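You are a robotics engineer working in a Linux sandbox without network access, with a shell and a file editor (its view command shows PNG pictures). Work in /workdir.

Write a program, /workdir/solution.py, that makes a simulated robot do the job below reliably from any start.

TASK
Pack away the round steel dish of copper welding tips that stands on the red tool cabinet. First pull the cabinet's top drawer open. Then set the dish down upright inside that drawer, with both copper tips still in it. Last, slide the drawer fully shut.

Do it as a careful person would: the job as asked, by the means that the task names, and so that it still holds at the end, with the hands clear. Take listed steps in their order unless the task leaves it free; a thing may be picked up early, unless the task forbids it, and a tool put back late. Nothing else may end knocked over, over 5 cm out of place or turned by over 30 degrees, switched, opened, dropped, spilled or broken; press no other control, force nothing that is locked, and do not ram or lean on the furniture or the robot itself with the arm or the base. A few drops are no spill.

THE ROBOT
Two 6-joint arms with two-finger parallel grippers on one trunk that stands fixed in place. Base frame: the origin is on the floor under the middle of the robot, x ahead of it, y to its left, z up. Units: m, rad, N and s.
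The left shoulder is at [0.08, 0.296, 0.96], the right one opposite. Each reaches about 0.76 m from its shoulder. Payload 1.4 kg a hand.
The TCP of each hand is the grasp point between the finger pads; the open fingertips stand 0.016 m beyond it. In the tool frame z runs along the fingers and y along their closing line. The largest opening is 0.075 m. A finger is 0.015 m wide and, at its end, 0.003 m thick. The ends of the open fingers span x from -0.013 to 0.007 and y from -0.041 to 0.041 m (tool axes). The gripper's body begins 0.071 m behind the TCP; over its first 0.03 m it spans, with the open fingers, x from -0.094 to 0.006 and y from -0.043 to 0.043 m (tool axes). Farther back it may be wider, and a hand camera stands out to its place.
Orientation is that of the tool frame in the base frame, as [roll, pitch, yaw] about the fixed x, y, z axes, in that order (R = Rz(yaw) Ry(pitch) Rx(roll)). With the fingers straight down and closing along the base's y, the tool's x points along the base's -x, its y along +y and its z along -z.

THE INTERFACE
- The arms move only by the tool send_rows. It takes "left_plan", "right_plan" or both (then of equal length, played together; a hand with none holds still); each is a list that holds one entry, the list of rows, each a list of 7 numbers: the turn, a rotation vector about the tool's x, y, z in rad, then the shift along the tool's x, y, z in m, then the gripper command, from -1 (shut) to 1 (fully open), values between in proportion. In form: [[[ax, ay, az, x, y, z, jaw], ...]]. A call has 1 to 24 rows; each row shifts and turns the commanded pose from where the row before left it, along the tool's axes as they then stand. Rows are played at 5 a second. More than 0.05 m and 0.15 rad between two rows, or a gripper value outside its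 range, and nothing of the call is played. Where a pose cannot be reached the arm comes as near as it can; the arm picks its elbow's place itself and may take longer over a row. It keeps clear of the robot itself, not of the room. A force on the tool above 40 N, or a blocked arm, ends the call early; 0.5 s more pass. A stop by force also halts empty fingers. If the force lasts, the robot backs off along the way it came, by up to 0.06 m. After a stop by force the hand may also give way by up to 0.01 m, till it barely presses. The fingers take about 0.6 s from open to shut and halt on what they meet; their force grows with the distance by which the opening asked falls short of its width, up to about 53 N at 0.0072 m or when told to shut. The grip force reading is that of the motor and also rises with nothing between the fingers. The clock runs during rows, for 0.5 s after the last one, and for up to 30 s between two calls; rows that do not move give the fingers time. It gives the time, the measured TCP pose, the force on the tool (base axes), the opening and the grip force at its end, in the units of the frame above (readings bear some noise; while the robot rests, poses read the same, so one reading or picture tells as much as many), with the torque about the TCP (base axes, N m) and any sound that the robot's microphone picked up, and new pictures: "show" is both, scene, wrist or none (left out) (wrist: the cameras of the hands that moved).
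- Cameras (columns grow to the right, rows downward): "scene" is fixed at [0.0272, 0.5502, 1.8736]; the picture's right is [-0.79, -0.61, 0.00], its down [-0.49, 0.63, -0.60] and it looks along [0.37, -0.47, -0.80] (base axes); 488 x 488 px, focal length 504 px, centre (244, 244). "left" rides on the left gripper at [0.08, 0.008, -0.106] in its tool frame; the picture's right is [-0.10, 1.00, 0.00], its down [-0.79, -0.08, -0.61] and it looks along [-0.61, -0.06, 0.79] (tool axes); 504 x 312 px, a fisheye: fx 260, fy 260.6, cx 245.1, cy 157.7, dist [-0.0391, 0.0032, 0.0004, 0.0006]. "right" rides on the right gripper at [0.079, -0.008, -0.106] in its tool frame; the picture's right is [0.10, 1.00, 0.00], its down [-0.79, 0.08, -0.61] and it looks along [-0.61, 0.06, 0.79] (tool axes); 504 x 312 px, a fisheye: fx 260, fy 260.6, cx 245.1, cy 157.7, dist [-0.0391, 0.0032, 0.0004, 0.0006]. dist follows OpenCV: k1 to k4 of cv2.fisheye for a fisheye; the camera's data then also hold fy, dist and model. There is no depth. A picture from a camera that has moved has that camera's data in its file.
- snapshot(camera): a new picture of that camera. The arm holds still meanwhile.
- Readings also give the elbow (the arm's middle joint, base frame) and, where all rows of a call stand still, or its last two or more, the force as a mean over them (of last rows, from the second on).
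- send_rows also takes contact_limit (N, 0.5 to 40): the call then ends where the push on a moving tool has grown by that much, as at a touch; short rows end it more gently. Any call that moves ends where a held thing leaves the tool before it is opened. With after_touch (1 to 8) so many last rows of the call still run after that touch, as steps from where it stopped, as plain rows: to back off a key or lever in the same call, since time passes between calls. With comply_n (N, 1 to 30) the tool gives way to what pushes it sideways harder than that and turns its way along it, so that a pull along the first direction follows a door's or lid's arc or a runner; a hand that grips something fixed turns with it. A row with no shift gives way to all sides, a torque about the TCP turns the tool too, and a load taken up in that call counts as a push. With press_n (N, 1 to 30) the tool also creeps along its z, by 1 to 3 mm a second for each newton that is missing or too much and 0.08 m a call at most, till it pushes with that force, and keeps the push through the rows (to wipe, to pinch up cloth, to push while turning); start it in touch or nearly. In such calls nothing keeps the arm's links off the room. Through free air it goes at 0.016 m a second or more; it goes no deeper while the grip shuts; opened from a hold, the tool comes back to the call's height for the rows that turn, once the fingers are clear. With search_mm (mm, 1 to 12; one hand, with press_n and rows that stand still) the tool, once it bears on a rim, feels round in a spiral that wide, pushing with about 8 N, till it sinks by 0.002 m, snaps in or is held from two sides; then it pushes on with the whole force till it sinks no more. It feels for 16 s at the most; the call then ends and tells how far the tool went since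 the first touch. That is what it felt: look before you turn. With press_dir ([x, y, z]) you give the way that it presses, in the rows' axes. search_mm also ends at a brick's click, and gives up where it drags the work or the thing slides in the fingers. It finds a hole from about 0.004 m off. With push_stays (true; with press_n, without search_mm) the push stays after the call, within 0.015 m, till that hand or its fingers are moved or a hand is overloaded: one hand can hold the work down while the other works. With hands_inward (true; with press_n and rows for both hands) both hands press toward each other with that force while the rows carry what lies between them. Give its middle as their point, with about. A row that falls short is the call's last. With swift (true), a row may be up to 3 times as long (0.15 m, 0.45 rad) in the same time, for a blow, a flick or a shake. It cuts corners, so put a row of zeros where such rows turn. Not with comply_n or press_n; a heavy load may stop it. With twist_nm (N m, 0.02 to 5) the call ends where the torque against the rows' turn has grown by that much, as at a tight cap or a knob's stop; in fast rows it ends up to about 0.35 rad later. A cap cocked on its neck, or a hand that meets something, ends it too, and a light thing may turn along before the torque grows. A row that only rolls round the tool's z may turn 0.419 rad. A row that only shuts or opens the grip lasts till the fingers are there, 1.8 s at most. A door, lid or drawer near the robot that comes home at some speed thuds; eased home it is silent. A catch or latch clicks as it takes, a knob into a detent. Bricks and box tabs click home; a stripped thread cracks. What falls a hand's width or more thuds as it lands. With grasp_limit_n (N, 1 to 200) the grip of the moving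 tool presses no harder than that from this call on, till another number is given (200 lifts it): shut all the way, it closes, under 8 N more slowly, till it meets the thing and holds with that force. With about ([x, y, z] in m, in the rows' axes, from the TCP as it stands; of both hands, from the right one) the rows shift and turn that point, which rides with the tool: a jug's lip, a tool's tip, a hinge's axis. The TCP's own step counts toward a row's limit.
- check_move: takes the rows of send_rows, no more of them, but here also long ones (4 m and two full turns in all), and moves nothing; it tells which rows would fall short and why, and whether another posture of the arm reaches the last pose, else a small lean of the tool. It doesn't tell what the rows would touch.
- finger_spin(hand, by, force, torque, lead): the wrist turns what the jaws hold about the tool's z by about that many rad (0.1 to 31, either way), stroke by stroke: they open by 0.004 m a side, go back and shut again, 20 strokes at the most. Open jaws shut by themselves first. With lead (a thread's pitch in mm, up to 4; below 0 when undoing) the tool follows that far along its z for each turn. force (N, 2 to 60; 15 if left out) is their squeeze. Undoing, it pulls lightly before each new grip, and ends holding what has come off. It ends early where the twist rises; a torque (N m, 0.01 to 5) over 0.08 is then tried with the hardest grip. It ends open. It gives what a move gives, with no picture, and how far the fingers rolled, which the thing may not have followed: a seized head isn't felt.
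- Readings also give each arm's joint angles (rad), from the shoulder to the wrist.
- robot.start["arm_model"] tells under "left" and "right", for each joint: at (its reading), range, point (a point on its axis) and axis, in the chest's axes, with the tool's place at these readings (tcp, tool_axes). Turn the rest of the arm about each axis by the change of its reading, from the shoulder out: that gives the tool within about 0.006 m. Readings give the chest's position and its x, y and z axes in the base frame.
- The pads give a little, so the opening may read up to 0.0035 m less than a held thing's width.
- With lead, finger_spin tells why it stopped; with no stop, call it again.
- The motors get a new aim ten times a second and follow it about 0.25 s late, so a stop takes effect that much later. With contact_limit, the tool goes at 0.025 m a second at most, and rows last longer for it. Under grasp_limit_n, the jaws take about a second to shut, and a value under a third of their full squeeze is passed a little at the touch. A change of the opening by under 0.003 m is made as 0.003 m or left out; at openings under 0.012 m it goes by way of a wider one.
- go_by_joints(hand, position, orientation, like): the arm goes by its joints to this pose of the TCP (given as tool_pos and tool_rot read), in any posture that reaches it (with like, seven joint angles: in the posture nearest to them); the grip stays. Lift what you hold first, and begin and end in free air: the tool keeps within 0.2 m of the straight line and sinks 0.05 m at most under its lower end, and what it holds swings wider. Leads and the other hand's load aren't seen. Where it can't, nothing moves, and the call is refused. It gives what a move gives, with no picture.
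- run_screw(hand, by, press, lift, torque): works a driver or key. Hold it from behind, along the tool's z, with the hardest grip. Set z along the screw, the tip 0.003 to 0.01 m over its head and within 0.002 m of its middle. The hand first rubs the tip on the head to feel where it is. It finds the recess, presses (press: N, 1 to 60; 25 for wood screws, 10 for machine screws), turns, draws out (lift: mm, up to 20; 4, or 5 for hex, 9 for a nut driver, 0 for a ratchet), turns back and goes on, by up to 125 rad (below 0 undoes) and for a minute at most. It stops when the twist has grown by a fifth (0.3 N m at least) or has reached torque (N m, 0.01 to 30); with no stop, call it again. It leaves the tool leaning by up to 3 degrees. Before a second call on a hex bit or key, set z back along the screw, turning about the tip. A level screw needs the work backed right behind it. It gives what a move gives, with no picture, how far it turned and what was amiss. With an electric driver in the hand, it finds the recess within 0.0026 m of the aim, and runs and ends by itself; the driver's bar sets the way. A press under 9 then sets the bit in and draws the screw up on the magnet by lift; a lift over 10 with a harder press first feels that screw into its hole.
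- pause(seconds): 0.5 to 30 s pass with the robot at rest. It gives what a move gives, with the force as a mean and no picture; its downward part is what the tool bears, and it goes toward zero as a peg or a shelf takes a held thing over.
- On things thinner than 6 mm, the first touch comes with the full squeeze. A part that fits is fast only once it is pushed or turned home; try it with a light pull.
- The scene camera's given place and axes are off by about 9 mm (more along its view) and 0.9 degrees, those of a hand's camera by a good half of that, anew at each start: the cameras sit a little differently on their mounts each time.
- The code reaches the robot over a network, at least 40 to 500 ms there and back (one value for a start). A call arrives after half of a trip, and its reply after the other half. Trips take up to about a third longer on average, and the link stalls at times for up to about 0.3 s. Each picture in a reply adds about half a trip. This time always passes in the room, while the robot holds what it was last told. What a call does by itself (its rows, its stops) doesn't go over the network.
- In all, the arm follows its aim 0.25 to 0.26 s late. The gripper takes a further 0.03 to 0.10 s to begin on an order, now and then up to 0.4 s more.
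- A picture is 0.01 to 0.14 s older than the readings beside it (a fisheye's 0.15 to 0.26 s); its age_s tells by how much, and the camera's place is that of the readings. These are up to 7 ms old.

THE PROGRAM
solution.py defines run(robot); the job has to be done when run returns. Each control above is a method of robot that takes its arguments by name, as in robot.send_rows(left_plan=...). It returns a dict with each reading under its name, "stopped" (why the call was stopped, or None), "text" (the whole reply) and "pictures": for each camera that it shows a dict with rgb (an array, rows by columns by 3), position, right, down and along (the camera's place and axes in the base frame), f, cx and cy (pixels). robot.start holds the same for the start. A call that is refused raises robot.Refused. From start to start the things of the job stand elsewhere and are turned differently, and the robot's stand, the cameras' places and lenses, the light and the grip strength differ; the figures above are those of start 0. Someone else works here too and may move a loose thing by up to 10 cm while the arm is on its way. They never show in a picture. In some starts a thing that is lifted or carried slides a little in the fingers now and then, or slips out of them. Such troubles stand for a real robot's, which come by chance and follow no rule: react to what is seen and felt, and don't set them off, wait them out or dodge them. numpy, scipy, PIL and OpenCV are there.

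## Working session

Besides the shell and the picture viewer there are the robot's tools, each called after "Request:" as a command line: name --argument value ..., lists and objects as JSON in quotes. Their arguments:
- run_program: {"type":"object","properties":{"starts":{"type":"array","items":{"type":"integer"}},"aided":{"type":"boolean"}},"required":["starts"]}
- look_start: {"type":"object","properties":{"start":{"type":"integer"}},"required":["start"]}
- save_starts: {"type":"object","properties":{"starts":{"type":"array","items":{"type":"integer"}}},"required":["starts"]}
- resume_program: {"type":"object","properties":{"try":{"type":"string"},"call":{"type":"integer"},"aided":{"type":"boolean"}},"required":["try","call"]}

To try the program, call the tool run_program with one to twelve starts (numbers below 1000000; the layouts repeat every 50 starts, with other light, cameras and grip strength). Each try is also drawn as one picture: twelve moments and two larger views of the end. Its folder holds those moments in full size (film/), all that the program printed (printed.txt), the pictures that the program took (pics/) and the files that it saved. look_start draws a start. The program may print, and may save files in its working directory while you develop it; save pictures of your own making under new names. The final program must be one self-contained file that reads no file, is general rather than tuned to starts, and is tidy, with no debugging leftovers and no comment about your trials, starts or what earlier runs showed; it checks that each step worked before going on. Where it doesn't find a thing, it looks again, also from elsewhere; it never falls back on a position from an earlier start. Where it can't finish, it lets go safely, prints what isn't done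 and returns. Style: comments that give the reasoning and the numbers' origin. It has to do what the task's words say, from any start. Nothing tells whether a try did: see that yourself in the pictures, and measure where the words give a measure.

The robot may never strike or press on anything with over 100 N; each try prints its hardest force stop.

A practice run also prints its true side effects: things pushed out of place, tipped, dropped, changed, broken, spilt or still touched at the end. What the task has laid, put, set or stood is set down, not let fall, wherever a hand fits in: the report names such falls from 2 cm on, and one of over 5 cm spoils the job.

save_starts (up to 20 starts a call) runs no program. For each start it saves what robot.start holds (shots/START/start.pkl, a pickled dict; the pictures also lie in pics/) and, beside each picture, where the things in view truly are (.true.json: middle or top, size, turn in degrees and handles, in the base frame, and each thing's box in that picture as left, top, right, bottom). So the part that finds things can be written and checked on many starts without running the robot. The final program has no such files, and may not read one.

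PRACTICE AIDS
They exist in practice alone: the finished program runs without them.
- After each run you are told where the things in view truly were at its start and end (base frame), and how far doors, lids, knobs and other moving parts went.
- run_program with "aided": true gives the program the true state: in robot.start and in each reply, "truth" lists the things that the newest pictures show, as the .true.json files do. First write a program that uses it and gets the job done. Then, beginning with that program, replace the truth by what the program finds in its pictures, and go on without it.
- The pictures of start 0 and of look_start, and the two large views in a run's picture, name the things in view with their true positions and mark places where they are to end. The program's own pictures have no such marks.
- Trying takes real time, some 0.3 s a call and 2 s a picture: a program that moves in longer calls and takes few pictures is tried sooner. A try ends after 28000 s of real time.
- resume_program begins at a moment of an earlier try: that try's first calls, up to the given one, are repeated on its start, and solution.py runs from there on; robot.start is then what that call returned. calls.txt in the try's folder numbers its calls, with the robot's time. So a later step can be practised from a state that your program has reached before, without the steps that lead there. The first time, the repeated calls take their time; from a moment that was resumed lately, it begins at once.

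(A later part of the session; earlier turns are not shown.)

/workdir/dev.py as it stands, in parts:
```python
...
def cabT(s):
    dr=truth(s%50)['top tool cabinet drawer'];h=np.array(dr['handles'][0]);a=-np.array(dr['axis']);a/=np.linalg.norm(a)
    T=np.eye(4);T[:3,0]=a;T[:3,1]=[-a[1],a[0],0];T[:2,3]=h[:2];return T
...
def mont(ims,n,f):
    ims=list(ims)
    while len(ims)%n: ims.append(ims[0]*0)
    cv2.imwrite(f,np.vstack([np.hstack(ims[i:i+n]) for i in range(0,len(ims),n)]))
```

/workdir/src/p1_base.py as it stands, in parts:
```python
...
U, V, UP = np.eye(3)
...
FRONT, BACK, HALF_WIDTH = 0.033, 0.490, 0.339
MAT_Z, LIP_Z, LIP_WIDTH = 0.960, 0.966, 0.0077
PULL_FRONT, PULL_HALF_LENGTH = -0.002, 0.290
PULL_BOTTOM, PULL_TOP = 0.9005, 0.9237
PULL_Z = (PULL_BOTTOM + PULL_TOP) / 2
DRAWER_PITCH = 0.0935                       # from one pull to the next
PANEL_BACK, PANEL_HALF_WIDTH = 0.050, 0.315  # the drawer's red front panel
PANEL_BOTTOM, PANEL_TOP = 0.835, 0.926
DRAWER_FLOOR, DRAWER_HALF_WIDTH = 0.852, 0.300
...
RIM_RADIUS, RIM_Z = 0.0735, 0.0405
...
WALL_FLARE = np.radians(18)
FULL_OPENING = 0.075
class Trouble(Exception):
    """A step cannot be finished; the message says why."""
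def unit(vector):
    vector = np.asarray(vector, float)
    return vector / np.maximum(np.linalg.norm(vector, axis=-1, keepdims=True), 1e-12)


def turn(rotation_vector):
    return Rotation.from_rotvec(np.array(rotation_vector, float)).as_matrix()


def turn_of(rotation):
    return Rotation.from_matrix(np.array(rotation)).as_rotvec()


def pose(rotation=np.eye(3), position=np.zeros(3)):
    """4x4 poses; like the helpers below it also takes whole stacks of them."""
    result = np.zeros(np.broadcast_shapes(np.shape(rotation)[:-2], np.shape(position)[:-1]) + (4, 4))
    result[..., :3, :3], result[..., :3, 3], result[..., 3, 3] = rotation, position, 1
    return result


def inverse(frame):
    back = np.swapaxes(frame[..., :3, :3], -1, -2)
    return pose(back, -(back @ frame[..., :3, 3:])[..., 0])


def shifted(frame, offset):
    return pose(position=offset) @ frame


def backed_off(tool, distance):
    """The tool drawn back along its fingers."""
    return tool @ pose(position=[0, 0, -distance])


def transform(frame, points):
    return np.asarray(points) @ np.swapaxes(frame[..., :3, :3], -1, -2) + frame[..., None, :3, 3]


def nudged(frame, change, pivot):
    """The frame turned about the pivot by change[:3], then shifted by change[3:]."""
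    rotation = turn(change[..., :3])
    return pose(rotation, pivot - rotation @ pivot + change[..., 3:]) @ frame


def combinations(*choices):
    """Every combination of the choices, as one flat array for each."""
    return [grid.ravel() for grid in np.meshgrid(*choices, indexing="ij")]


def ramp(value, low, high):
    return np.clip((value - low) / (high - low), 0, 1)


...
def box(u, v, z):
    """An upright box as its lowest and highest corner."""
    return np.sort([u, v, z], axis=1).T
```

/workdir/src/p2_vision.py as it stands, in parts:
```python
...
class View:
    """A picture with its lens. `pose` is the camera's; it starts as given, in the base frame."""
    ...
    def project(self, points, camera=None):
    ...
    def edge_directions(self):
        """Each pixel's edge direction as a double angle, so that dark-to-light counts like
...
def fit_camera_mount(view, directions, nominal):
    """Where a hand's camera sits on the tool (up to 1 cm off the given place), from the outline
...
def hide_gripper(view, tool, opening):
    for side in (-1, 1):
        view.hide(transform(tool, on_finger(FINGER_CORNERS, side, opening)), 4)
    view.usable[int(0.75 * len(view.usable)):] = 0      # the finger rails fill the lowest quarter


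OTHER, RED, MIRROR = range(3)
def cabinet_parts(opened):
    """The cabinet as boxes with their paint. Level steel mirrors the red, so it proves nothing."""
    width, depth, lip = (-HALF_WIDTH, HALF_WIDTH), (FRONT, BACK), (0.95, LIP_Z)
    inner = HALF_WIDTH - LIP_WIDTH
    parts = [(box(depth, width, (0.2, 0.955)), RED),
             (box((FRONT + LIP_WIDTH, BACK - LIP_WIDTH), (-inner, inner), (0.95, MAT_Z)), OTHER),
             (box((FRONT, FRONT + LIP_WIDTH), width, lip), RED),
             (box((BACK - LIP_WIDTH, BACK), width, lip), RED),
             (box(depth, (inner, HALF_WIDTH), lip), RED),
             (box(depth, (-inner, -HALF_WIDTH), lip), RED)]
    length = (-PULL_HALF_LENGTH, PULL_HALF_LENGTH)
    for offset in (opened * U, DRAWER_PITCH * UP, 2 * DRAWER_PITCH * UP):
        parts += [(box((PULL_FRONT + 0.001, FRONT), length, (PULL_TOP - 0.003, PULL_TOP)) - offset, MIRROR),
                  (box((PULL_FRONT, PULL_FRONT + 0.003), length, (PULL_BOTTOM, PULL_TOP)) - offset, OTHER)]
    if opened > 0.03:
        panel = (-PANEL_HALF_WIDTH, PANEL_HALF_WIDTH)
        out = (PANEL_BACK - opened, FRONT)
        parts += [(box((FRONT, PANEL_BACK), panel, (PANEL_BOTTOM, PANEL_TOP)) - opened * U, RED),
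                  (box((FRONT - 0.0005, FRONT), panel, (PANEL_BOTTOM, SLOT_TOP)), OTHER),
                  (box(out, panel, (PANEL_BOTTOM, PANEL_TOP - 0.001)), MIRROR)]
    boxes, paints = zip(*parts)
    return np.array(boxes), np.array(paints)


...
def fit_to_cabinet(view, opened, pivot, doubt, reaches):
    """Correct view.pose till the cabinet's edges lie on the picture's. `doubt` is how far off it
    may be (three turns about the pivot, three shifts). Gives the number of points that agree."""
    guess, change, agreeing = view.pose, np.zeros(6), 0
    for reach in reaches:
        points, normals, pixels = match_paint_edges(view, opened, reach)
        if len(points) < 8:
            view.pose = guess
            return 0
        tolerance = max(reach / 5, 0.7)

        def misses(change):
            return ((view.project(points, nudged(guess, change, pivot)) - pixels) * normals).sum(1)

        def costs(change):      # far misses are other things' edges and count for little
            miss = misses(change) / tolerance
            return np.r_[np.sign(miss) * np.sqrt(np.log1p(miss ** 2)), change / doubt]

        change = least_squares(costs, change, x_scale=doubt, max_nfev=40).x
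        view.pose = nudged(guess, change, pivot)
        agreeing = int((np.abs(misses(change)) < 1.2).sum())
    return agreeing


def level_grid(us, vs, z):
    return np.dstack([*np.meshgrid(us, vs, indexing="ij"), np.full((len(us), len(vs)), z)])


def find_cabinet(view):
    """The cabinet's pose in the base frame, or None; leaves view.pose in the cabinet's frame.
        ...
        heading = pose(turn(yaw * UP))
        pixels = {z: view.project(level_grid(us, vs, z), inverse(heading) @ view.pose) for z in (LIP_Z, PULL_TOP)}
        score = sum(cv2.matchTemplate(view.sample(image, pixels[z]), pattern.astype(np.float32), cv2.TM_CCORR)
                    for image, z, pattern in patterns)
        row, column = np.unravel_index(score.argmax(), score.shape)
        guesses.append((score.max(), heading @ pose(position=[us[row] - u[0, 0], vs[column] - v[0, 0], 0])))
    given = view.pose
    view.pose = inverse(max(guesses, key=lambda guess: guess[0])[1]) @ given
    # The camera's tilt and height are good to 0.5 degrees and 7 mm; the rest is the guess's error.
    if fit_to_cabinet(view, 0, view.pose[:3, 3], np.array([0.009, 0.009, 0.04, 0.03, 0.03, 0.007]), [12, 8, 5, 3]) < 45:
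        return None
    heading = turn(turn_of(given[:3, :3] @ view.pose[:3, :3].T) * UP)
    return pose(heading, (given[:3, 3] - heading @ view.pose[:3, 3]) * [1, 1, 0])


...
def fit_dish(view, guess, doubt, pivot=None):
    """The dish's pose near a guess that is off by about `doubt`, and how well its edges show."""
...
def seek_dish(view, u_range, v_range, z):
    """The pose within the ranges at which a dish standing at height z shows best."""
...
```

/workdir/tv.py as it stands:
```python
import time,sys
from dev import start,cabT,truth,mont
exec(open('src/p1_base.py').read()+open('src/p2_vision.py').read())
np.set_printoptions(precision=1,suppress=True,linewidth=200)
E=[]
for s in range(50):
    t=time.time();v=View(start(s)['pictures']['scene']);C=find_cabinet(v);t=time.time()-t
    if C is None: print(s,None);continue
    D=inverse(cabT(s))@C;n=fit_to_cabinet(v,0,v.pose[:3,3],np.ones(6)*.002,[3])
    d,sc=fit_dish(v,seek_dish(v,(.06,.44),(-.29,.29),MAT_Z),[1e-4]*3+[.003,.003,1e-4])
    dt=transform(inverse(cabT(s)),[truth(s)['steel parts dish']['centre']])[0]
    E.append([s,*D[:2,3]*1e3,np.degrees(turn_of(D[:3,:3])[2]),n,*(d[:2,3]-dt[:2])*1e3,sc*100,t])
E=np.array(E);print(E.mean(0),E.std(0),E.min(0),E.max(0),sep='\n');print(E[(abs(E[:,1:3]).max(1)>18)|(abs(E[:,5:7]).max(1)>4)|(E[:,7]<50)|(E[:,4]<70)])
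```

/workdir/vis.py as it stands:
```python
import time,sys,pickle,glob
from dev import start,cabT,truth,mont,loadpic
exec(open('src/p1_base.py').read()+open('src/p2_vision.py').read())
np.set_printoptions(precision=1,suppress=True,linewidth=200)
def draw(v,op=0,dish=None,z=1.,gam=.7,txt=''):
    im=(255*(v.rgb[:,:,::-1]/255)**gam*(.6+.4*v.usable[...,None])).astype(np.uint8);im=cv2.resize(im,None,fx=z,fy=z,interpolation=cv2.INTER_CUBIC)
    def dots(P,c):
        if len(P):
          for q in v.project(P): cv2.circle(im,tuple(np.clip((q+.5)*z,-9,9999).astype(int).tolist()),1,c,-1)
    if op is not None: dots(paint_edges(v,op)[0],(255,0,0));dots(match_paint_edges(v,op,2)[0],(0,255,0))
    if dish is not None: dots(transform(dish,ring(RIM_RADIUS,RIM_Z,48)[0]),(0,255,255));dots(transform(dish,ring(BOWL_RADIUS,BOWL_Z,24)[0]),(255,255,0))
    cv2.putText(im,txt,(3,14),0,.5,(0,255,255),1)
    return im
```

View /workdir/pics/z.png

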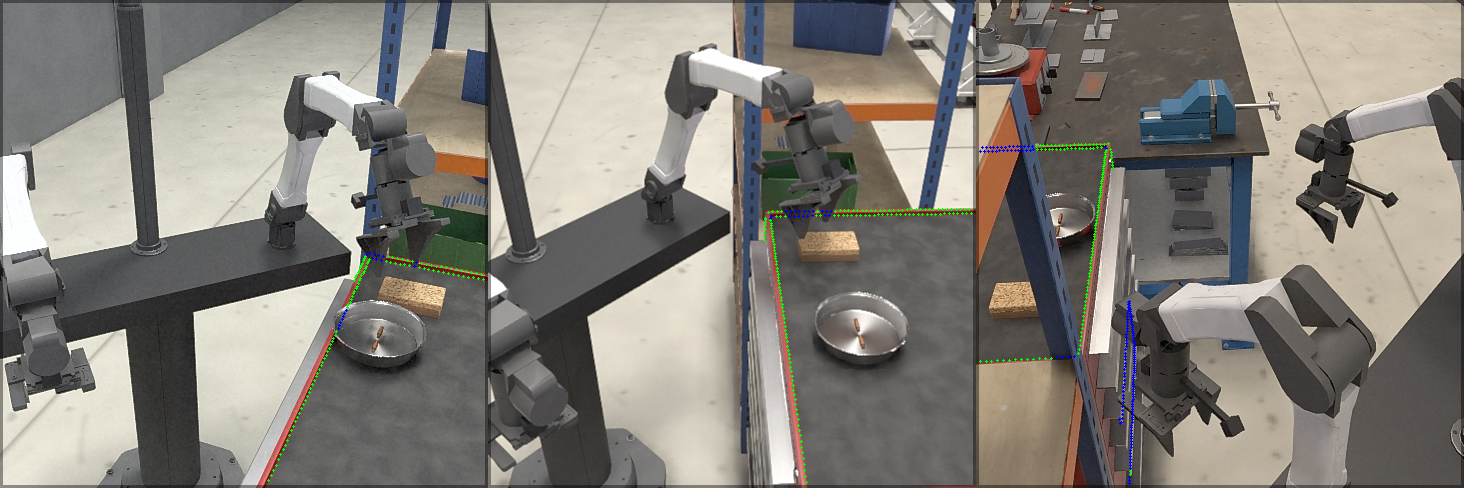

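```bash
cd /workdir; python3 - <<'E'
s=open('src/p2_vision.py').read()
s=s.replace('''    guess, change, agreeing = view.pose, np.zeros(6), 0
''','''    # A seventh unknown takes up the pixel or so by which blur spreads the red.
    guess, change, doubt, agreeing = view.pose, np.zeros(7), np.r_[doubt, 0.5], 0
''')
s=s.replace("return ((view.project(points, nudged(guess, change, pivot)) - pixels) * normals).sum(1)","return ((view.project(points, nudged(guess, change[:6], pivot)) - pixels) * normals).sum(1) - change[6]")
s=s.replace("view.pose = nudged(guess, change, pivot)\n        agreeing","view.pose = nudged(guess, change[:6], pivot)\n        agreeing")
s=s.replace('''        def costs(change):      # far misses are other things' edges and count for little
            miss = misses(change) / tolerance
            return np.r_[np.sign(miss) * np.sqrt(np.log1p(miss ** 2)), change / doubt]''','''        def costs(change):
            # Far misses are other things' edges and count for little. Neighbours on an edge err
            # together, so four of them weigh as one.
            miss = misses(change) / tolerance
            return np.r_[np.sign(miss) * np.sqrt(np.log1p(miss ** 2) / 4), change / doubt]''')
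s=s.replace('''    for offset in (opened * U, DRAWER_PITCH * UP, 2 * DRAWER_PITCH * UP):
        parts += [(box((PULL_FRONT + 0.001, FRONT), length, (PULL_TOP - 0.003, PULL_TOP)) - offset, MIRROR),''','''    for offset, plate in ((opened * U, OTHER), (DRAWER_PITCH * UP, MIRROR), (2 * DRAWER_PITCH * UP, MIRROR)):
        parts += [(box((PULL_FRONT + 0.001, FRONT), length, (PULL_TOP - 0.003, PULL_TOP)) - offset, plate),''')
s=s.replace("Level steel mirrors the red, so it proves nothing.","Shaded steel mirrors the red, so it proves nothing.")
open('src/p2_vision.py','w').write(s)
E
python3 tv.py
cat > src/p3_arm.py <<'E'
# ---------------------------------------------------------------------------------------------
# Moving an arm
# ---------------------------------------------------------------------------------------------

# Link sizes and joint ranges, from robot.start["arm_model"]. The six joints are counted as: swing,
# shoulder, elbow (0 = stretched), wrist pitch, wrist yaw (0 = straight) and roll.
SHOULDER_OFFSET, UPPER_ARM, FOREARM, WRIST_LINK = 0.020, 0.264, 0.2522, 0.074
FOREARM_CRANK = 0.2402
WRIST_IN_TOOL = np.array([-0.044, 0, -0.1665])
JOINT_LOW = np.array([-2.58, -1.535, 0, -1.535, -1.535, -2.059])
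JOINT_HIGH = np.array([2.58, 2.059, 2.814, 1.535, 1.535, 2.059])


def slack(joints):
    """About how far (m) the tool could be off this posture before a joint meets its limit."""
    elbow = joints[..., 2]
    to_stretched = np.sign(elbow) * (UPPER_ARM + FOREARM) * (1 - np.cos(elbow / 2))
    to_limit = np.minimum(joints - JOINT_LOW, JOINT_HIGH - joints).min(-1)
    return np.minimum(to_stretched, 0.1 * to_limit)


def straight_path(start, end, count):
    share = np.linspace(0, 1, count + 1)[:, None]
    twist = turn_of(start[:3, :3].T @ end[:3, :3])
    return pose(start[:3, :3] @ turn(share * twist), start[:3, 3] + share * (end - start)[:3, 3])


def gripper_balls(opening):
    """Balls (x, y, z, radius in tool axes) that cover fingers, gripper body, motor and camera."""
    balls = [[-0.044, 0, -0.130, 0.036], [0.040, 0, -0.125, 0.010], [0.086, 0, -0.113, 0.020]]
    for side in (-1, 1):
        balls += [[x, side * (opening / 2 + y), z, radius] for x, y, z, radius in (
            (-0.003, 0.001, 0.010, 0.006), (-0.008, 0.002, -0.012, 0.009), (-0.010, 0.008, -0.045, 0.017),
            (-0.042, 0.004, -0.046, 0.012))]
        balls += [[x, side * 0.030, -0.086, 0.022] for x in (-0.014, -0.074)]
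    return np.array(balls)


class Arm:
    """One arm with its camera. Poses are true ones in the cabinet's frame, as far as known."""

    def __init__(self, robot, side, cabinet):
        self.robot, self.side, self.cabinet = robot, side, cabinet
        joint_points = np.array(robot.start["arm_model"][side]["point"]) + robot.start["chest position"]
        self.foot = np.r_[joint_points[0, :2], joint_points[1, 2]]
        self.jaw = 1.0
        self.error = np.zeros(6)        # turn and shift from the read pose to the true one
        self.take(robot.start)
        view = View(robot.start["pictures"][side])
        self.given_mount = inverse(cabinet @ self.read) @ view.pose
        self.finger_edges = []
        self.learn_mount(view)

    def take(self, reply):
        self.reply = reply
        rotation = Rotation.from_euler("xyz", reply[f"{self.side}_tool_rot"]).as_matrix()
        self.read = inverse(self.cabinet) @ pose(rotation, reply[f"{self.side}_tool_pos"])
        self.force = np.array(reply[f"{self.side}_contact_force"]) @ self.cabinet[:3, :3]
        self.opening = reply[f"{self.side}_width"]

    @property
    def tool(self):
        return nudged(self.read, self.error, self.read[:3, 3])

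    def joints(self, tool):
        """Closed-form inverse kinematics, elbow up. Out of reach shows as a negative elbow."""
        read = self.cabinet @ pose(turn(-self.error[:3]) @ tool[..., :3, :3], tool[..., :3, 3] - self.error[3:])
        x, z = read[..., :3, 0], read[..., :3, 2]
        wrist = read[..., :3, 3] + read[..., :3, :3] @ WRIST_IN_TOOL - self.foot
        out = unit(wrist * [1, 1, 0])
        link = (np.arctan2((z * out).sum(-1), z[..., 2]) + 0.6) % (2 * np.pi) - 0.6    # from straight up
        far = (wrist * out).sum(-1) - SHOULDER_OFFSET - WRIST_LINK * np.sin(link)
        high = wrist[..., 2] - WRIST_LINK * np.cos(link)
        cosine = (far ** 2 + high ** 2 - UPPER_ARM ** 2 - FOREARM ** 2) / (2 * UPPER_ARM * FOREARM)
        elbow = np.arccos(np.clip(cosine, -1, 1)) - np.arccosh(np.maximum(cosine, 1))
        shoulder = np.arctan2(far, high) - np.arctan2(FOREARM * np.sin(elbow), UPPER_ARM + FOREARM * np.cos(elbow))
        unrolled_x = np.cos(link)[..., None] * out - np.sin(link)[..., None] * UP
        return np.stack([np.arctan2(out[..., 1], out[..., 0]), shoulder, elbow,
                         link - shoulder - elbow - FOREARM_CRANK,
                         np.arcsin(np.clip((z * np.cross(UP, out)).sum(-1), -1, 1)),
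                         np.arctan2((x * np.cross(z, unrolled_x)).sum(-1), (x * unrolled_x).sum(-1))], -1)

    def skeleton(self, joints):
        """For a stack of postures: the tool poses, and centres and radii of balls on the links."""
        swing, shoulder, elbow, pitch, yaw, roll = joints.T[..., None]
        out = (np.cos(swing) * U + np.sin(swing) * V) @ self.cabinet[:3, :3]

        def leaning(angle):
            return np.sin(angle) * out + np.cos(angle) * UP

        link = shoulder + elbow + pitch + FOREARM_CRANK
        start = self.shoulder + SHOULDER_OFFSET * out
        bend = start + UPPER_ARM * leaning(shoulder)
        end = bend + FOREARM * leaning(shoulder + elbow)
        wrist = end + WRIST_LINK * leaning(link)
        unrolled_x = leaning(link + np.pi / 2)
        z = np.cos(yaw) * leaning(link) + np.sin(yaw) * np.cross(UP, out)
        x = np.cos(roll) * unrolled_x + np.sin(roll) * np.cross(z, unrolled_x)
        rotation = np.stack([x, np.cross(z, x), z], -1)
        tool = pose(turn(self.error[:3]) @ rotation, wrist - rotation @ WRIST_IN_TOOL + self.error[3:])
        centres = [(start + bend) / 2, bend, (2 * bend + end) / 3, (bend + 2 * end) / 3, end, wrist,
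                   wrist - 0.06 * unrolled_x]
        return tool, np.stack(centres, 1), np.array([0.045, 0.06, 0.06, 0.05, 0.042, 0.04, 0.04])

    @property
    def shoulder(self):
        return transform(inverse(self.cabinet), [self.foot])[0]

    def balls(self, joints, opening):
        tool, centres, radii = self.skeleton(joints)
        gripper = gripper_balls(opening)
        return np.concatenate([centres, transform(tool, gripper[:, :3])], 1), np.r_[radii, gripper[:, 3]]

    def play(self, path, **options):
        """Make the steps between the path's poses. False if the robot cut them short."""
        steps = inverse(path[:-1]) @ path[1:]
        moves = np.c_[turn_of(steps[:, :3, :3]), steps[:, :3, 3], np.full(len(steps), self.jaw)]
        # The robot shifts along the axes that it reads, not along the true ones.
        read_axes = turn(-self.error[:3]) @ path[:-1, :3, :3]
        moves[:, 3:6] = (np.diff(path[:, :3, 3], axis=0)[:, None] @ read_axes)[:, 0]
        for first in range(0, len(moves), 24):
            self.take(self.robot.send_rows(**{f"{self.side}_plan": [moves[first:first + 24].tolist()]}, **options))
            if self.reply["stopped"]:
                print(f"{self.side} hand stopped: {self.reply['stopped']}")
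                return False
        return True

    def wait(self, rows=1, **options):
        return self.play(np.array([self.tool] * (rows + 1)), **options)

    def set_opening(self, opening, **options):
        self.jaw = float(np.clip(2 * opening / FULL_OPENING - 1, -1, 1))
        return self.wait(**options)

    def line(self, target, step=0.015, **options):
        """Go straight to the target, by at most `step` a row (5 rows a second)."""
        move = inverse(self.tool) @ target
        length = max(np.linalg.norm(move[:3, 3]), 0.25 * np.linalg.norm(turn_of(move[:3, :3])))
        return self.play(straight_path(self.tool, target, int(length / step) + 1), **options)

    def settle(self, target, tolerance=0.003):
        """Joint friction leaves the tool up to 2 cm short: send what is missing till it is there."""
        for _ in range(6):
            if np.linalg.norm((target - self.tool)[:3, 3]) < tolerance:
                return True
            if np.linalg.norm(self.force) > 22 or not self.line(target):       # more than friction
                return False
        return np.linalg.norm((target - self.tool)[:3, 3]) < 3 * tolerance

    def swing(self, postures):
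        """Go through the postures joint by joint, at up to 0.035 m and 0.13 rad a row."""
        postures = [self.joints(self.tool), *postures]
        fine = self.skeleton(np.vstack([np.linspace(a, b, 300) for a, b in zip(postures, postures[1:])]))[0]
        steps = inverse(fine[:-1]) @ fine[1:]
        rows = np.r_[0, np.cumsum(np.maximum(np.linalg.norm(steps[:, :3, 3], axis=1) / 0.035,
                                             np.linalg.norm(turn_of(steps[:, :3, :3]), axis=1) / 0.12))]
        return self.play(fine[np.searchsorted(rows, np.linspace(0, rows[-1], int(rows[-1]) + 2))])

    def learn_mount(self, view):
        """The fingers stay put in the picture while the background changes, so pictures add up."""
        self.finger_edges.append(view.edge_directions())
        self.mount = fit_camera_mount(view, np.mean(self.finger_edges, axis=0), self.given_mount)

    def snapshot(self):
        """A picture from this hand, posed in the cabinet's frame and with the gripper left out."""
        self.wait()         # the picture is up to 0.26 s old: the arm must have been still that long
        view = View(self.robot.snapshot(camera=self.side)["pictures"][self.side])
        if self.opening > FULL_OPENING - 0.001:
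            self.learn_mount(view)
        view.pose = self.tool @ self.mount
        hide_gripper(view, self.tool, self.opening)
        return view

    def locate(self, view, opened):
        """Correct the hand's pose by the cabinet's edges in its picture. False if too few show."""
        if fit_to_cabinet(view, opened, self.tool[:3, 3], np.r_[[0.04] * 3, [0.012] * 3], [40, 25, 12, 6, 3]) < 30:
            view.pose = self.tool @ self.mount
            return False
        tool = view.pose @ inverse(self.mount)
        self.error = np.r_[turn_of(tool[:3, :3] @ self.read[:3, :3].T), (tool - self.read)[:3, 3]]
        return True


# ---------------------------------------------------------------------------------------------
# Planning
# ---------------------------------------------------------------------------------------------

# The robot's cross beam and mast in the base frame, measured in the scene camera's pictures.
BEAM = box((-0.16, 0.16), (-0.43, 0.43), (0, 0.85))
MAST = box((-0.12, 0.03), (-0.05, 0.05), (0, 2))


def box_distance(points, boxes):
    """Distance from each point to the nearest box; negative inside."""
    beyond = np.maximum(boxes[:, 0] - points[..., None, :], points[..., None, :] - boxes[:, 1])
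    return (np.linalg.norm(np.maximum(beyond, 0), axis=-1) + np.minimum(beyond.max(-1), 0)).min(-1)


class Room:
    """What the arms have to keep clear of."""

    def __init__(self, cabinet, arms):
        self.cabinet, self.arms = cabinet, arms
        self.opened = 0.0
        self.loose = {}         # boxes round the loose things, by name

    def boxes(self, opened, without):
        width = (-PANEL_HALF_WIDTH, PANEL_HALF_WIDTH)
        out = (FRONT - opened, FRONT)
        boxes = [box((FRONT, BACK), (-0.42, 0.42), (0, LIP_Z)),     # with room for its side handle
                 box((PULL_FRONT, FRONT), width, (0, PULL_TOP - DRAWER_PITCH)),
                 box(out, width, (PANEL_BOTTOM, DRAWER_FLOOR)),
                 box((FRONT, PANEL_BACK), width, (PANEL_BOTTOM, PANEL_TOP)) - opened * U]
        for side in (-1, 1):
            boxes += [box(out, (side * DRAWER_HALF_WIDTH, side * PANEL_HALF_WIDTH), (PANEL_BOTTOM, PANEL_TOP)),
                      box((-0.02, 1), (side * 0.47, side * 2), (0, 2))]     # other furniture stands alongside
        named = {"pull": box((PULL_FRONT, FRONT), width, (PULL_BOTTOM, PULL_TOP)) - opened * U, **self.loose}
        return np.array(boxes + [outline for name, outline in named.items() if name != without])

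    def clearance(self, arm, joints, opening=FULL_OPENING, opened=None, without=None):
        """For each posture, the least distance from the arm to anything else."""
        centres, radii = arm.balls(joints, opening)
        distance = np.minimum(box_distance(centres, self.boxes(self.opened if opened is None else opened, without)),
                              box_distance(transform(self.cabinet, centres), np.array([BEAM, MAST])))
        for other in self.arms:
            if other is not arm:
                others, other_radii = other.balls(other.joints(other.tool)[None], FULL_OPENING)
                apart = np.linalg.norm(centres[:, :, None] - others[0], axis=-1) - other_radii
                distance = np.minimum(distance, apart.min(-1) - 0.02)       # either pose may be off
        return (distance - radii).min(1)

    def travel(self, arm, target):
        """Move an empty hand to the target by the shortest way that keeps 4 cm from everything,
        or as much as the two ends leave: directly or by way of one other posture."""
        start, end = arm.joints(arm.tool), arm.joints(target)
        random = np.random.default_rng(0)
        detours = random.normal(size=(400, 6)) * random.uniform(0, 0.6, (400, 1))
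        vias = np.clip(start + (end - start) * random.uniform(size=(400, 1)) + detours, JOINT_LOW + 0.15, JOINT_HIGH - 0.15)
        vias[0] = (start + end) / 2
        ways = np.concatenate([np.linspace(start, vias, 16), np.linspace(vias, end, 16)])
        gaps = np.array([self.clearance(arm, postures) for postures in ways])
        length = np.linalg.norm(vias - start, axis=1) + np.linalg.norm(end - vias, axis=1)
        best = np.argmin(length * (1 + 5 * (np.maximum(1 - gaps / 0.04, 0) ** 2).mean(0))
                         - 100 * np.minimum(gaps.min(0), 0.04))
        if gaps[:, best].min() < min(0.01, gaps[0, 0], gaps[-1, 0]) - 0.003:
            raise Trouble(f"the {arm.side} arm has no free way")
        if not arm.swing([vias[best], end]):
            raise Trouble(f"the {arm.side} arm met something on its way")

    def free_travel(self):
        """How far the drawer can come out before its front meets the robot's own beam."""
        pulls = np.arange(0, 0.375, 0.002)
        front = level_grid(FRONT - pulls, np.linspace(-PANEL_HALF_WIDTH, PANEL_HALF_WIDTH, 64), PANEL_BOTTOM)
        blocked = box_distance(transform(self.cabinet, front), BEAM[None]).min(1) < 0
        return pulls[blocked.argmax()] if blocked.any() else pulls[-1]


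def axes_from(fingers, closing):
    closing = unit(closing - fingers * (fingers * closing).sum(-1, keepdims=True))
    return np.stack([np.cross(closing, fingers), closing, fingers], -1)


def wall_grips(azimuth, slant, roll, lean):
    """Tool poses, in the dish's frame, that pinch its wall at that azimuth. `slant` swings the
    fingers along the wall, `lean` lays them flatter than the wall, `roll` picks the camera's side."""
    outward = np.c_[np.cos(azimuth), np.sin(azimuth), 0 * azimuth]
    flare, slant = (WALL_FLARE + lean)[:, None], slant[:, None]
    down = -np.sin(flare) * outward - np.cos(flare) * UP
    normal = np.cos(flare) * outward - np.sin(flare) * UP
    fingers = np.cos(slant) * down + np.sin(slant) * np.cross(UP, outward)
    return pose(axes_from(fingers, roll[:, None] * normal), 0.068 * outward + 0.034 * UP)


E
cat > t4.py <<'E'
from vis import *
exec(open('src/p3_arm.py').read())
class Fake:
    def __init__(s,n): s.start=start(n)
C=cabT(9);arms=[Arm(Fake(9),k,C) for k in ('left','right')];room=Room(C,arms);a=arms[0];room.opened=.26
q=a.joints(a.tool);print(abs(a.skeleton(q[None])[0][0]-a.tool).max())
dish=pose(position=[.112,0,MAT_Z]);to=a.shoulder-dish[:3,3];D=np.hypot(*to[:2]);a0=np.arctan2(to[1],to[0])
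for lean in (0,10,15,20,30,40,50):
  for smax in (0,20,30,45):
    az,sl,ro,le=combinations(a0+np.radians(np.arange(-90,91,5)),np.radians(np.arange(-smax,smax+1,5)),[-1,1],[np.radians(lean)])
    q=a.joints(dish@wall_grips(az,sl,ro,le));e=q[:,2];st=np.sign(e)*.516*(1-np.cos(e/2));st=np.where(abs(q[:,5])<1.95,st,-1);i=st.argmax()
    print(lean,smax,'reach %.3f'%(D+st[i]/.9),np.degrees([az[i]-a0,sl[i]]),ro[i],q[i]*57.3)
E
python3 t4.py
```

```text
[ 24.5  -1.8  -6.7   0.1 274.   -0.2  -2.3  59.3   0.9]
[ 14.4   9.8  13.9   0.5 150.6   2.3  29.1   9.9   0. ]
[   0.   -21.3  -46.5   -1.   125.    -8.1 -203.5   27.1    0.9]
[ 49.   23.7  12.    1.1 757.    4.6  14.4  74.7   1.1]
[[   2.    23.7    0.1    0.2  150.    -2.    -0.6   73.     1. ]
 [   3.    -4.5    5.4   -0.1  252.     1.1    1.7   40.5    1. ]
 [   5.     4.6   -3.8   -0.2  481.    -0.9   -0.4   46.6    0.9]
 [   6.   -10.4   10.1    0.3  236.     4.6   -9.    57.3    1. ]
 [   7.   -10.8  -30.4    0.3  137.    -0.    10.6   66.8    0.9]
 [   8.     7.2  -11.9   -0.5  535.    -2.4    1.5   48.4    1. ]
 [  13.    14.4    4.9    0.5  757.    -1.9    0.2   41.6    0.9]
 [  15.    -9.6  -22.     0.3  195.    -1.9    9.8   57.4    0.9]
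 [  16.    -0.3  -26.5    0.2  163.    -1.2    7.2   68.4    0.9]
 [  18.   -20.2  -10.7    1.   132.    -0.5    9.6   72.6    0.9]
 [  22.    -4.   -32.     0.4  148.     0.3    5.9   70.9    1. ]
 [  23.    17.2  -35.5   -0.3  315.    -3.6   14.4   61.7    0.9]
 [  25.     1.   -14.6   -0.4  177.    -0.7    5.5   63.7    0.9]
 [  28.    -8.    10.5   -0.1  196.     2.5   -4.8   58.5    1. ]
 [  30.    -6.6  -11.7    0.3  267.    -0.2    7.4   63.     0.9]
 [  32.    13.7    4.2    0.   190.    -1.2   -7.8   65.9    1. ]
 [  34.    -3.1   -5.3   -0.   444.    -1.8    0.4   49.     1. ]
 [  35.     6.2  -25.    -0.1  207.     2.6    5.8   73.2    1. ]
 [  37.    -7.   -38.3    0.4  215.     0.6   14.1   74.7    0.9]
 [  40.     4.4  -20.7   -1.   567.    -3.2    1.1   47.5    0.9]
 [  42.   -21.3  -27.2    0.9  175.     1.7    4.8   55.1    0.9]
 [  45.   -19.6    5.3    0.8  187.     1.1    2.3   47.2    0.9]
 [  46.   -21.2    4.2    1.1  179.     3.1    0.4   49.3    0.9]
 [  47.    -8.6   -2.    -0.5  181.    -8.1 -203.5   27.1    0.9]
 [  48.    -4.4  -46.5    0.2  146.    -0.6    9.8   53.8    0.9]
 [  49.    -2.    12.    -0.2  125.     4.    -8.1   60.2    0.9]]
5.416911222962811e-16
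0 0 reach 0.622 [-15.   0.] -1 [-11.3  99.6 -71.4 120.5  -4.3 103.3]
0 20 reach 0.653 [25. 20.] 1 [  -6.2   95.5  -59.9  106.9  -12.5 -110.4]
0 30 reach 0.666 [-25. -30.] -1 [-16.6  94.4 -54.4  99.6  22.9 109.2]
0 45 reach 0.682 [-25. -45.] -1 [-19.5  94.3 -47.1  88.2  38.4 109.2]
10 0 reach 0.663 [15.  0.] 1 [  -9.8   92.   -55.8  102.9    6.8 -102.9]
10 20 reach 0.690 [25. 20.] 1 [  -7.    87.5  -43.2   89.    -8.9 -109.3]
10 30 reach 0.700 [-25. -30.] -1 [-16.   86.3 -37.2  81.4  19.8 108. ]
10 45 reach 0.709 [25. 45.] 1 [  -1.3   86.9  -31.    70.8  -36.  -107.6]
15 0 reach 0.684 [-15.   0.] -1 [-10.4  87.4 -46.   92.7  -8.  102.5]
15 20 reach 0.708 [-25. -20.] -1 [-13.1  82.2 -31.7  78.3   7.1 108.6]
15 30 reach 0.717 [-25. -30.] -1 [-15.7  80.5 -24.5  70.1  18.3 107.2]
15 45 reach 0.722 [-35. -45.] 1 [ -8.8  75.8 -18.4  57.9  19.8 -58. ]
20 0 reach 0.706 [-10.   0.] -1 [-11.7  81.6 -33.2  80.1  -5.3  96.8]
20 20 reach 0.727 [-25. -20.] -1 [-12.7  73.2 -12.1  63.2   5.4 107.7]
20 30 reach 0.740 [30. 30.] 1 [  -6.7   58.3   21.8   40.4  -12.1 -111.1]
20 45 reach 0.748 [-30. -45.] -1 [-17.3  58.7  28.6  28.5  28.8 110.5]
30 0 reach 0.749 [-10.   0.] -1 [-11.3  52.3  30.   36.3  -6.6  96. ]
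30 20 reach 0.763 [30. 20.] 1 [ -10.4   49.6   39.4   26.2    3.2 -109.7]
30 30 reach 0.771 [-30. -30.] -1 [-13.   49.4  43.5  19.2   8.6 108. ]
30 45 reach 0.779 [35. 45.] 1 [  -5.3   50.8   47.7    8.   -20.4 -111. ]
40 0 reach 0.789 [-10.   0.] -1 [-11.   43.9  52.6  12.1  -7.8  94.9]
40 20 reach 0.795 [25. 20.] 1 [  -9.2   44.6   55.1    6.5    0.6 -102.4]
40 30 reach 0.799 [35. 30.] 1 [ -10.1   45.2   57.     1.4    0.6 -107.7]
40 45 reach 0.803 [-40. -40.] -1 [-11.3  46.5  58.4  -4.6   5.3 109.5]
50 0 reach 0.822 [-10.   0.] -1 [-10.8  41.2  66.   -8.6  -8.8  93.6]
50 20 reach 0.823 [ -5. -20.] 1 [ -9.8  40.8  66.4  -9.6  14.9 -87.9]
50 30 reach 0.824 [-15. -30.] 1 [ -8.7  41.3  66.6 -12.1  14.5 -83.7]
50 45 reach 0.826 [-25. -45.] 1 [ -9.3  42.4  67.2 -16.9  20.4 -79.9]
```

```bash
cd /workdir; python3 - <<'E'
s=open('src/p2_vision.py').read()
s=s.replace("np.array([0.009, 0.009, 0.04, 0.03, 0.03, 0.007])","np.array([0.005, 0.005, 0.04, 0.03, 0.03, 0.002])")
s=s.replace("# The camera's tilt and height are good to 0.5 degrees and 7 mm; the rest is the guess's error.","# The given tilt and height are trusted: often only one corner shows, which tells neither.")
open('src/p2_vision.py','w').write(s)
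s=open('src/p3_arm.py').read()
s=s.replace('''    def clearance(self, arm, joints, opening=FULL_OPENING, opened=None, without=None):
        """For each posture, the least distance from the arm to anything else."""''','''    def gaps(self, arm, joints, opening=FULL_OPENING, opened=None, without=None):
        """For each posture and each ball of the arm, the distance to the nearest other thing."""''')
s=s.replace('''        return (distance - radii).min(1)
''','''        return distance - radii

    def strain(self, arm, tools, **setting):
        """How poor each tool pose is: 0 if well within reach and 4 cm clear of everything, and
        infinite if out of reach or in contact."""
        joints = arm.joints(tools)
        spare = slack(joints)
        cost = np.where(spare > 0.001, 4 * (1 - ramp(spare, 0, 0.025)) ** 2, np.inf)
        reached = np.isfinite(cost)
        if reached.any():
            gaps = self.gaps(arm, joints[reached], **setting)
            cost[reached] += np.where(gaps.min(1) > 0, ((1 - ramp(gaps, 0, 0.04)) ** 3).sum(1), np.inf)
        return cost
''')
s=s.replace("self.clearance(arm, postures) for","self.gaps(arm, postures).min(1) for")
open('src/p3_arm.py','w').write(s)
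E
cat > src/p4_job.py <<'E'
# ---------------------------------------------------------------------------------------------
# The job
# ---------------------------------------------------------------------------------------------

WANTED_TRAVEL = 0.28
LEAST_TRAVEL = 0.19         # the panel, the dish and 1 cm before and behind it
PINCH_OPENING = 0.034       # round the dish's wall: wider, and the lower fingertip meets the lip
PULL_GRIP_DEPTH = 0.008     # of the TCP; leaves the fingertips 9 mm short of the drawer's front


class Job:
    def __init__(self, robot):
        self.robot = robot
        view = View(robot.start["pictures"]["scene"])
        cabinet = find_cabinet(view)
        self.scene_pose = view.pose
        self.arms = [Arm(robot, side, cabinet) for side in ("left", "right")]
        self.room = Room(cabinet, self.arms)
        self.puller = None      # the arm that holds the drawer's pull
        self.dish = None
        self.note_dish(self.spot_dish(view))

    # --- looking ---

    def scene(self):
        view = View(self.robot.snapshot(camera="scene")["pictures"]["scene"])
        view.pose = self.scene_pose
        return view

    def spot_dish(self, view):
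        """Search the mat and the open drawer for the standing dish; None if it does not show."""
        guesses = [seek_dish(view, (FRONT + 0.03, BACK - 0.05), (-0.29, 0.29), MAT_Z)]
        if self.room.opened > 0.1:
            guesses.append(seek_dish(view, (PANEL_BACK + 0.06 - self.room.opened, FRONT), (-0.24, 0.24), DRAWER_FLOOR))
        doubt = [0.001] * 3 + [0.003, 0.003, 0.0005] if view.fisheye is None else [0.015, 0.015, 0.001, 0.005, 0.005, 0.003]
        dish, support = max((fit_dish(view, guess, doubt) for guess in guesses), key=lambda fit: fit[1])
        return pose(position=dish[:3, 3]) if support > 0.3 else None

    def note_dish(self, dish):
        self.dish = dish
        if dish is None:
            self.room.loose["dish"] = box((FRONT, BACK), (-HALF_WIDTH, HALF_WIDTH), (MAT_Z, MAT_Z + RIM_Z))
        else:
            across = (-RIM_RADIUS, RIM_RADIUS)
            self.room.loose["dish"] = box(across, across, (0, RIM_Z)) + dish[:3, 3]

    def park(self, arm):
        """Fold the arm up over its shoulder, out of the drawer's way and the scene camera's."""
        now = arm.joints(arm.tool)
        postures = np.array([[swing, -0.3, 1.65, 0.8, 0, now[5]] for swing in np.linspace(-1.5, 1.5, 31)])
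        centres, radii = arm.balls(postures, FULL_OPENING)
        watched = level_grid(np.linspace(-0.2, 0.25, 5), np.linspace(-0.2, 0.2, 5), MAT_Z).reshape(-1, 3)
        eye = self.scene_pose[:3, 3]
        off_sight = np.linalg.norm(np.cross(centres[:, :, None] - eye, unit(watched - eye)), axis=-1)
        hidden = (off_sight < radii[:, None]).any(1).mean(1)
        tools = arm.skeleton(postures)[0]
        cost = self.room.strain(arm, tools) + 10 * hidden + 0.3 * np.abs(postures[:, 0] - now[0])
        self.room.travel(arm, tools[cost.argmin()])

    # --- the drawer ---

    def plan_pull(self, goal):
        """The arm and the level grip on the pull with which the whole stroke goes most easily."""
        v, yaw, dip, roll = combinations(np.linspace(-0.24, 0.24, 17), np.radians(np.arange(-30, 31, 10)),
                                         np.radians([0, 8]), [-1, 1])
        fingers = np.c_[np.cos(dip) * np.cos(yaw), np.cos(dip) * np.sin(yaw), -np.sin(dip)]
        grips = pose(axes_from(fingers, roll[:, None] * UP), PULL_GRIP_DEPTH * U + v[:, None] * V + PULL_Z * UP)
        costs = []
        for arm in self.arms:
            cost = 3 * yaw ** 2 + 2 * dip + 4 * v ** 2
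            for opened in np.linspace(self.room.opened, goal, 3):
                for back in (0, 0.05):
                    cost = cost + self.room.strain(arm, backed_off(shifted(grips, -opened * U), back), opened=opened, without="pull")
            costs.append(cost)
        if not np.isfinite(np.min(costs)):
            raise Trouble("neither hand reaches the drawer's pull over its stroke")
        arm, best = np.unravel_index(np.argmin(costs), np.shape(costs))
        return self.arms[arm], shifted(grips[best], -self.room.opened * U)

    def take_pull(self, goal):
        arm, grip = self.plan_pull(goal)
        arm.jaw = 1
        self.room.travel(arm, backed_off(grip, 0.075 if self.room.opened < 0.1 else 0.05))
        for _ in range(3):
            if arm.locate(arm.snapshot(), self.room.opened):
                arm.settle(backed_off(grip, 0.04), 0.006)
                arm.locate(arm.snapshot(), self.room.opened)
                arm.settle(grip, 0.004)
                arm.set_opening(0, grasp_limit_n=200)
                if 0.018 < arm.opening < 0.033:
                    self.puller = arm
                    return
                arm.set_opening(FULL_OPENING)
            arm.line(backed_off(grip, 0.05))
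        raise Trouble("the fingers do not get hold of the drawer's pull")

    def leave_pull(self):
        arm, self.puller = self.puller, None
        arm.set_opening(FULL_OPENING)
        arm.settle(backed_off(arm.tool, 0.05), 0.008)

    def slide_drawer(self, goal):
        arm = self.puller
        shut_at = arm.tool[0, 3] + self.room.opened
        arm.line(shifted(arm.tool, (self.room.opened - goal) * U), 0.01)
        self.room.opened = shut_at - arm.tool[0, 3]
        arm.line(shifted(arm.tool, np.clip(self.room.opened - goal, -0.02, 0.02) * U), 0.004)
        self.room.opened = shut_at - arm.tool[0, 3]

    def open_drawer(self):
        goal = min(WANTED_TRAVEL, self.room.free_travel() - 0.01)
        for arm in self.arms:
            self.park(arm)
        self.take_pull(goal)
        self.slide_drawer(goal)

    def shut_drawer(self):
        if self.puller is None:
            self.take_pull(0)
        self.slide_drawer(0.02)
        self.slide_drawer(-0.01)
        self.room.opened = 0
        self.leave_pull()

    # --- the dish ---

    def plan_set_down(self, arm, grip):
        """The cost and the dish pose of the easiest place in the drawer for this grip."""
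        v, yaw = combinations(np.linspace(-0.19, 0.19, 11), np.radians(np.arange(0, 360, 10)))
        middle = (PANEL_BACK - self.room.opened + FRONT) / 2
        dishes = pose(turn(yaw[:, None] * UP), middle * U + v[:, None] * V + DRAWER_FLOOR * UP)
        tools = dishes @ grip
        cost = (2 * self.room.strain(arm, tools, opening=0.02, without="dish")
                + self.room.strain(arm, backed_off(tools, 0.04), opening=0.02, without="dish")
                + self.room.strain(arm, shifted(tools, (LIP_Z + 0.02 - DRAWER_FLOOR) * UP), opening=0, without="dish")
                + 0.5 * (1 - np.cos(yaw)) + 3 * v ** 2)
        return cost.min(), dishes[cost.argmin()]

    def plan_pick(self, leans):
        """The arm, the grip (in the dish's frame) and its lean that serve best, or None."""
        azimuth, slant, roll, lean = combinations(np.radians(np.arange(0, 360, 7.5)), np.radians(np.arange(-20, 21, 10)),
                                                  [-1, 1], np.radians(leans))
        grips = wall_grips(azimuth, slant, roll, lean)
        tools = self.dish @ grips
        plans = []
        for arm in self.arms:
            cost = (self.room.strain(arm, tools, opening=PINCH_OPENING, without="dish")
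                    + self.room.strain(arm, backed_off(tools, 0.06), without="dish") / 2
                    + 4 * slant ** 2 + 10 * lean + (arm is self.puller))
            for side in (-1, 1):
                for best in np.argsort(np.where(roll == side, cost, np.inf))[:6]:
                    if np.isfinite(cost[best]):
                        plans.append((cost[best] + self.plan_set_down(arm, grips[best])[0], arm, grips[best], lean[best]))
        plans = [plan for plan in plans if np.isfinite(plan[0])]
        return min(plans, key=lambda plan: plan[0])[1:] if plans else None

    def look_at_dish(self, arm):
        view = arm.snapshot()
        arm.locate(view, self.room.opened)
        self.note_dish(self.spot_dish(view))

    def held_dish(self, arm, grip):
        view = arm.snapshot()
        dish, support = fit_dish(view, arm.tool @ inverse(grip), [0.1, 0.1, 0.1, 0.004, 0.004, 0.004], arm.tool[:3, 3])
        return inverse(dish) @ arm.tool

    def stow_dish(self):
        arm, grip, lean = self.plan_pick([0, 5, 10, 15])
        self.room.travel(arm, backed_off(self.dish @ grip, 0.06))
        self.look_at_dish(arm)
        arm.set_opening(PINCH_OPENING)
        arm.settle(backed_off(self.dish @ grip, 0.035))
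        self.look_at_dish(arm)
        arm.settle(self.dish @ grip, 0.002)
        self.look_at_dish(arm)
        arm.set_opening(0.012)
        arm.set_opening(0)
        self.held_dish(arm, grip)
        arm.settle(shifted(arm.tool, 0.025 * UP), 0.005)
        grip = self.held_dish(arm, grip)
        self.scene()
        place = self.plan_set_down(arm, grip)[1]
        arm.settle(shifted(place, (LIP_Z + 0.02 - DRAWER_FLOOR) * UP) @ grip, 0.005)
        arm.locate(arm.snapshot(), self.room.opened)
        arm.settle(shifted(place, 0.02 * UP) @ grip, 0.005)
        arm.locate(arm.snapshot(), self.room.opened)
        grip = self.held_dish(arm, grip)
        for _ in range(8):
            arm.line(shifted(arm.tool, -0.004 * UP))
        self.scene()
        arm.set_opening(0.02)
        arm.line(backed_off(arm.tool, 0.05))
        self.look_at_dish(arm)
        self.park(arm)


def run(robot):
    job = Job(robot)
    job.open_drawer()
    job.stow_dish()
    job.shut_drawer()
E
cat > src/p9_debug.py <<'E'


# ======== debug tail (development only) ========
import pickle as _pk, functools as _ft
np.set_printoptions(precision=1, suppress=True, linewidth=220)
_V=[]
def _mm(x): return np.round(np.asarray(x)*1e3).astype(int)
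def _wrap(owner,name,after):
    f=getattr(owner,name) if owner else globals()[name]
    @_ft.wraps(f)
    def g(*a,**k):
        r=f(*a,**k);after(r,*a,**k);return r
    if owner: setattr(owner,name,g)
    else: globals()[name]=g
def _play(r,a,path,**k):
    print('   . %s t%.0f'%(a.side[0],a.reply['time']),'d',_mm((path[-1]-path[0])[:3,3]),'at',_mm(a.tool[:3,3]),'F',np.round(a.force).astype(int),'w%.1f g%.0f'%(a.opening*1e3,a.reply[a.side+'_gripper_force']),'sl',_mm(slack(a.joints(a.tool))),[l for l in a.reply['text'].split('\n') if not l.startswith(('left','right','chest','time'))] or '')
_wrap(Arm,'play',_play)
def _vi(r,v,p): v.n=len(_V);v.pic=p;v.fits=[];v.op=None;v.truth=_T[0];_V.append(v)
_T=[None]
_wrap(View,'__init__',_vi)
def _fc(r,v,op,*a): v.op=op;v.agree=r
_wrap(None,'fit_to_cabinet',_fc)
def _sn(v,a): v.side=a.side;v.mount=a.mount;v.read=a.read;v.pose0=v.pose;v.opening=a.opening;v.err=a.error
_wrap(Arm,'snapshot',_sn)
_wrap(Arm,'locate',lambda r,a,v,op,*x,**k:print('locate #%d'%v.n,a.side,r,v.agree,'rot',np.degrees(a.error[:3]),'pos',_mm(a.error[3:]),'mount',(a.mount-a.given_mount)[:3,3]*1e3))
def _fd(r,v,g,*a,**k): v.fits.append(r);print('fit_dish #%d'%v.n,_mm(r[0][:3,3]),'tilt',np.degrees(r[0][:2,2]),'support %.2f'%r[1])
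_wrap(None,'fit_dish',_fd)
def _gs(g):
    o=unit(g[:3,3]*[1,1,0]);y=g[:3,1]*np.sign(g[:3,1]@o);t=np.cross(UP,o)
    return 'r%.1f z%.1f az%.0f flare%.1f twist%.1f slant%.1f roll%d'%(g[:3,3]@o*1e3,g[2,3]*1e3,np.degrees(np.arctan2(o[1],o[0])),-np.degrees(np.arcsin(y[2])),np.degrees(np.arcsin(y@t)),np.degrees(np.arcsin(g[:3,2]@t)),np.sign(g[:3,1]@o))
_wrap(Job,'plan_pick',lambda r,*a,**k:print('plan_pick',r and (r[0].side,_gs(r[1]))))
_wrap(Job,'held_dish',lambda r,*a,**k:print('held',None if r is None else _gs(r)))
_wrap(Job,'plan_pull',lambda r,j,g:print('plan_pull',g,r[0].side,_mm(r[1][:3,3]),'z',r[1][:3,2]*100,'y',r[1][2,1].round()))
_wrap(Job,'slide_drawer',lambda r,j,*g,**k:print('slid',g,r,round(j.room.opened,4)))
_run=run
class _Spy:
    def __init__(s,r): s.r=r;s.start=r.start;s.Refused=r.Refused;s.C=None;s.tr(r.start)
    def __getattr__(s,n): return getattr(s.r,n)
    def snapshot(s,**k): o=s.r.snapshot(**k);s.tr(o);return o
    def tr(s,o):
        t=o.get('truth')
        if not t: return
        t=t['things'] if isinstance(t,dict) else t;out=[]
        for x in t:
            if x['name']=='top tool cabinet drawer':
                out.append('open %.4f'%x['now'])
                if s.C is None: a=unit(-np.array(x['axis']));s.C=pose(np.c_[a,np.cross(UP,a),UP],np.array(x['handles'][0])*[1,1,0])
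        for x in t:
            if x['name'] in('steel parts dish','new contact tip'): out.append('%s %s %s'%(x['name'][-4:],_mm(transform(inverse(s.C),[x['centre']])[0]),x['tilt'] if 'dish' in x['name'] else ''))
        if out!=_T[0]: print('TRUTH',*out)
        _T[0]=out
def run(robot):
    try: _run(_Spy(robot))
    finally: _pk.dump([{k:(x.astype(np.uint8) if k=='usable' else x) for k,x in v.__dict__.items() if k!='rgb'} for v in _V],open('views.pkl','wb'))
E
cat > mk.sh <<'E'
cd /workdir; cat src/p1_base.py src/p2_vision.py src/p3_arm.py src/p4_job.py > solution.py; [ "$1" = final ] || cat src/p9_debug.py >> solution.py; python3 -c "import solution"
E
cat >> vis.py <<'E'
def views(r):
    out=[]
    for d in pickle.load(open(sorted(glob.glob('runs/'+r+'*'))[-1]+'/views.pkl','rb')):
        v=View(d['pic']);v.__dict__.update(d);v.usable=v.usable.astype(np.float32);out.append(v)
    return out
def sheet(ims,n,f='pics/z.png'):
    h=max(i.shape[0] for i in ims);w=max(i.shape[1] for i in ims)
    mont([cv2.copyMakeBorder(i,0,h-i.shape[0],0,w-i.shape[1],0) for i in ims],n,f)
if __name__=='__main__':
    Vs=views(sys.argv[1]);z=float(sys.argv[3]);sel=[Vs[int(a)] for a in sys.argv[4:]] or Vs[3:];mixed=len({v.fisheye is None for v in sel})>1
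    sheet([draw(v,v.op,max(v.fits,key=lambda f:f[1])[0] if v.fits else None,z*(312/488 if mixed and v.fisheye is None else 1),txt='#%d'%v.n) for v in sel],int(sys.argv[2]))
E
sh mk.sh; python3 tv.py | head -4
```

```text
[ 24.5  -1.3  -6.5   0.1 272.3  -0.1  -2.3  59.2   1. ]
[ 14.4  10.1  13.6   0.5 149.4   2.2  29.    9.8   0.1]
[   0.   -21.8  -44.1   -1.   125.    -8.4 -202.7   27.2    0.8]
[ 49.   23.8  14.3   1.1 754.    4.6  14.7  74.7   1.2]
```

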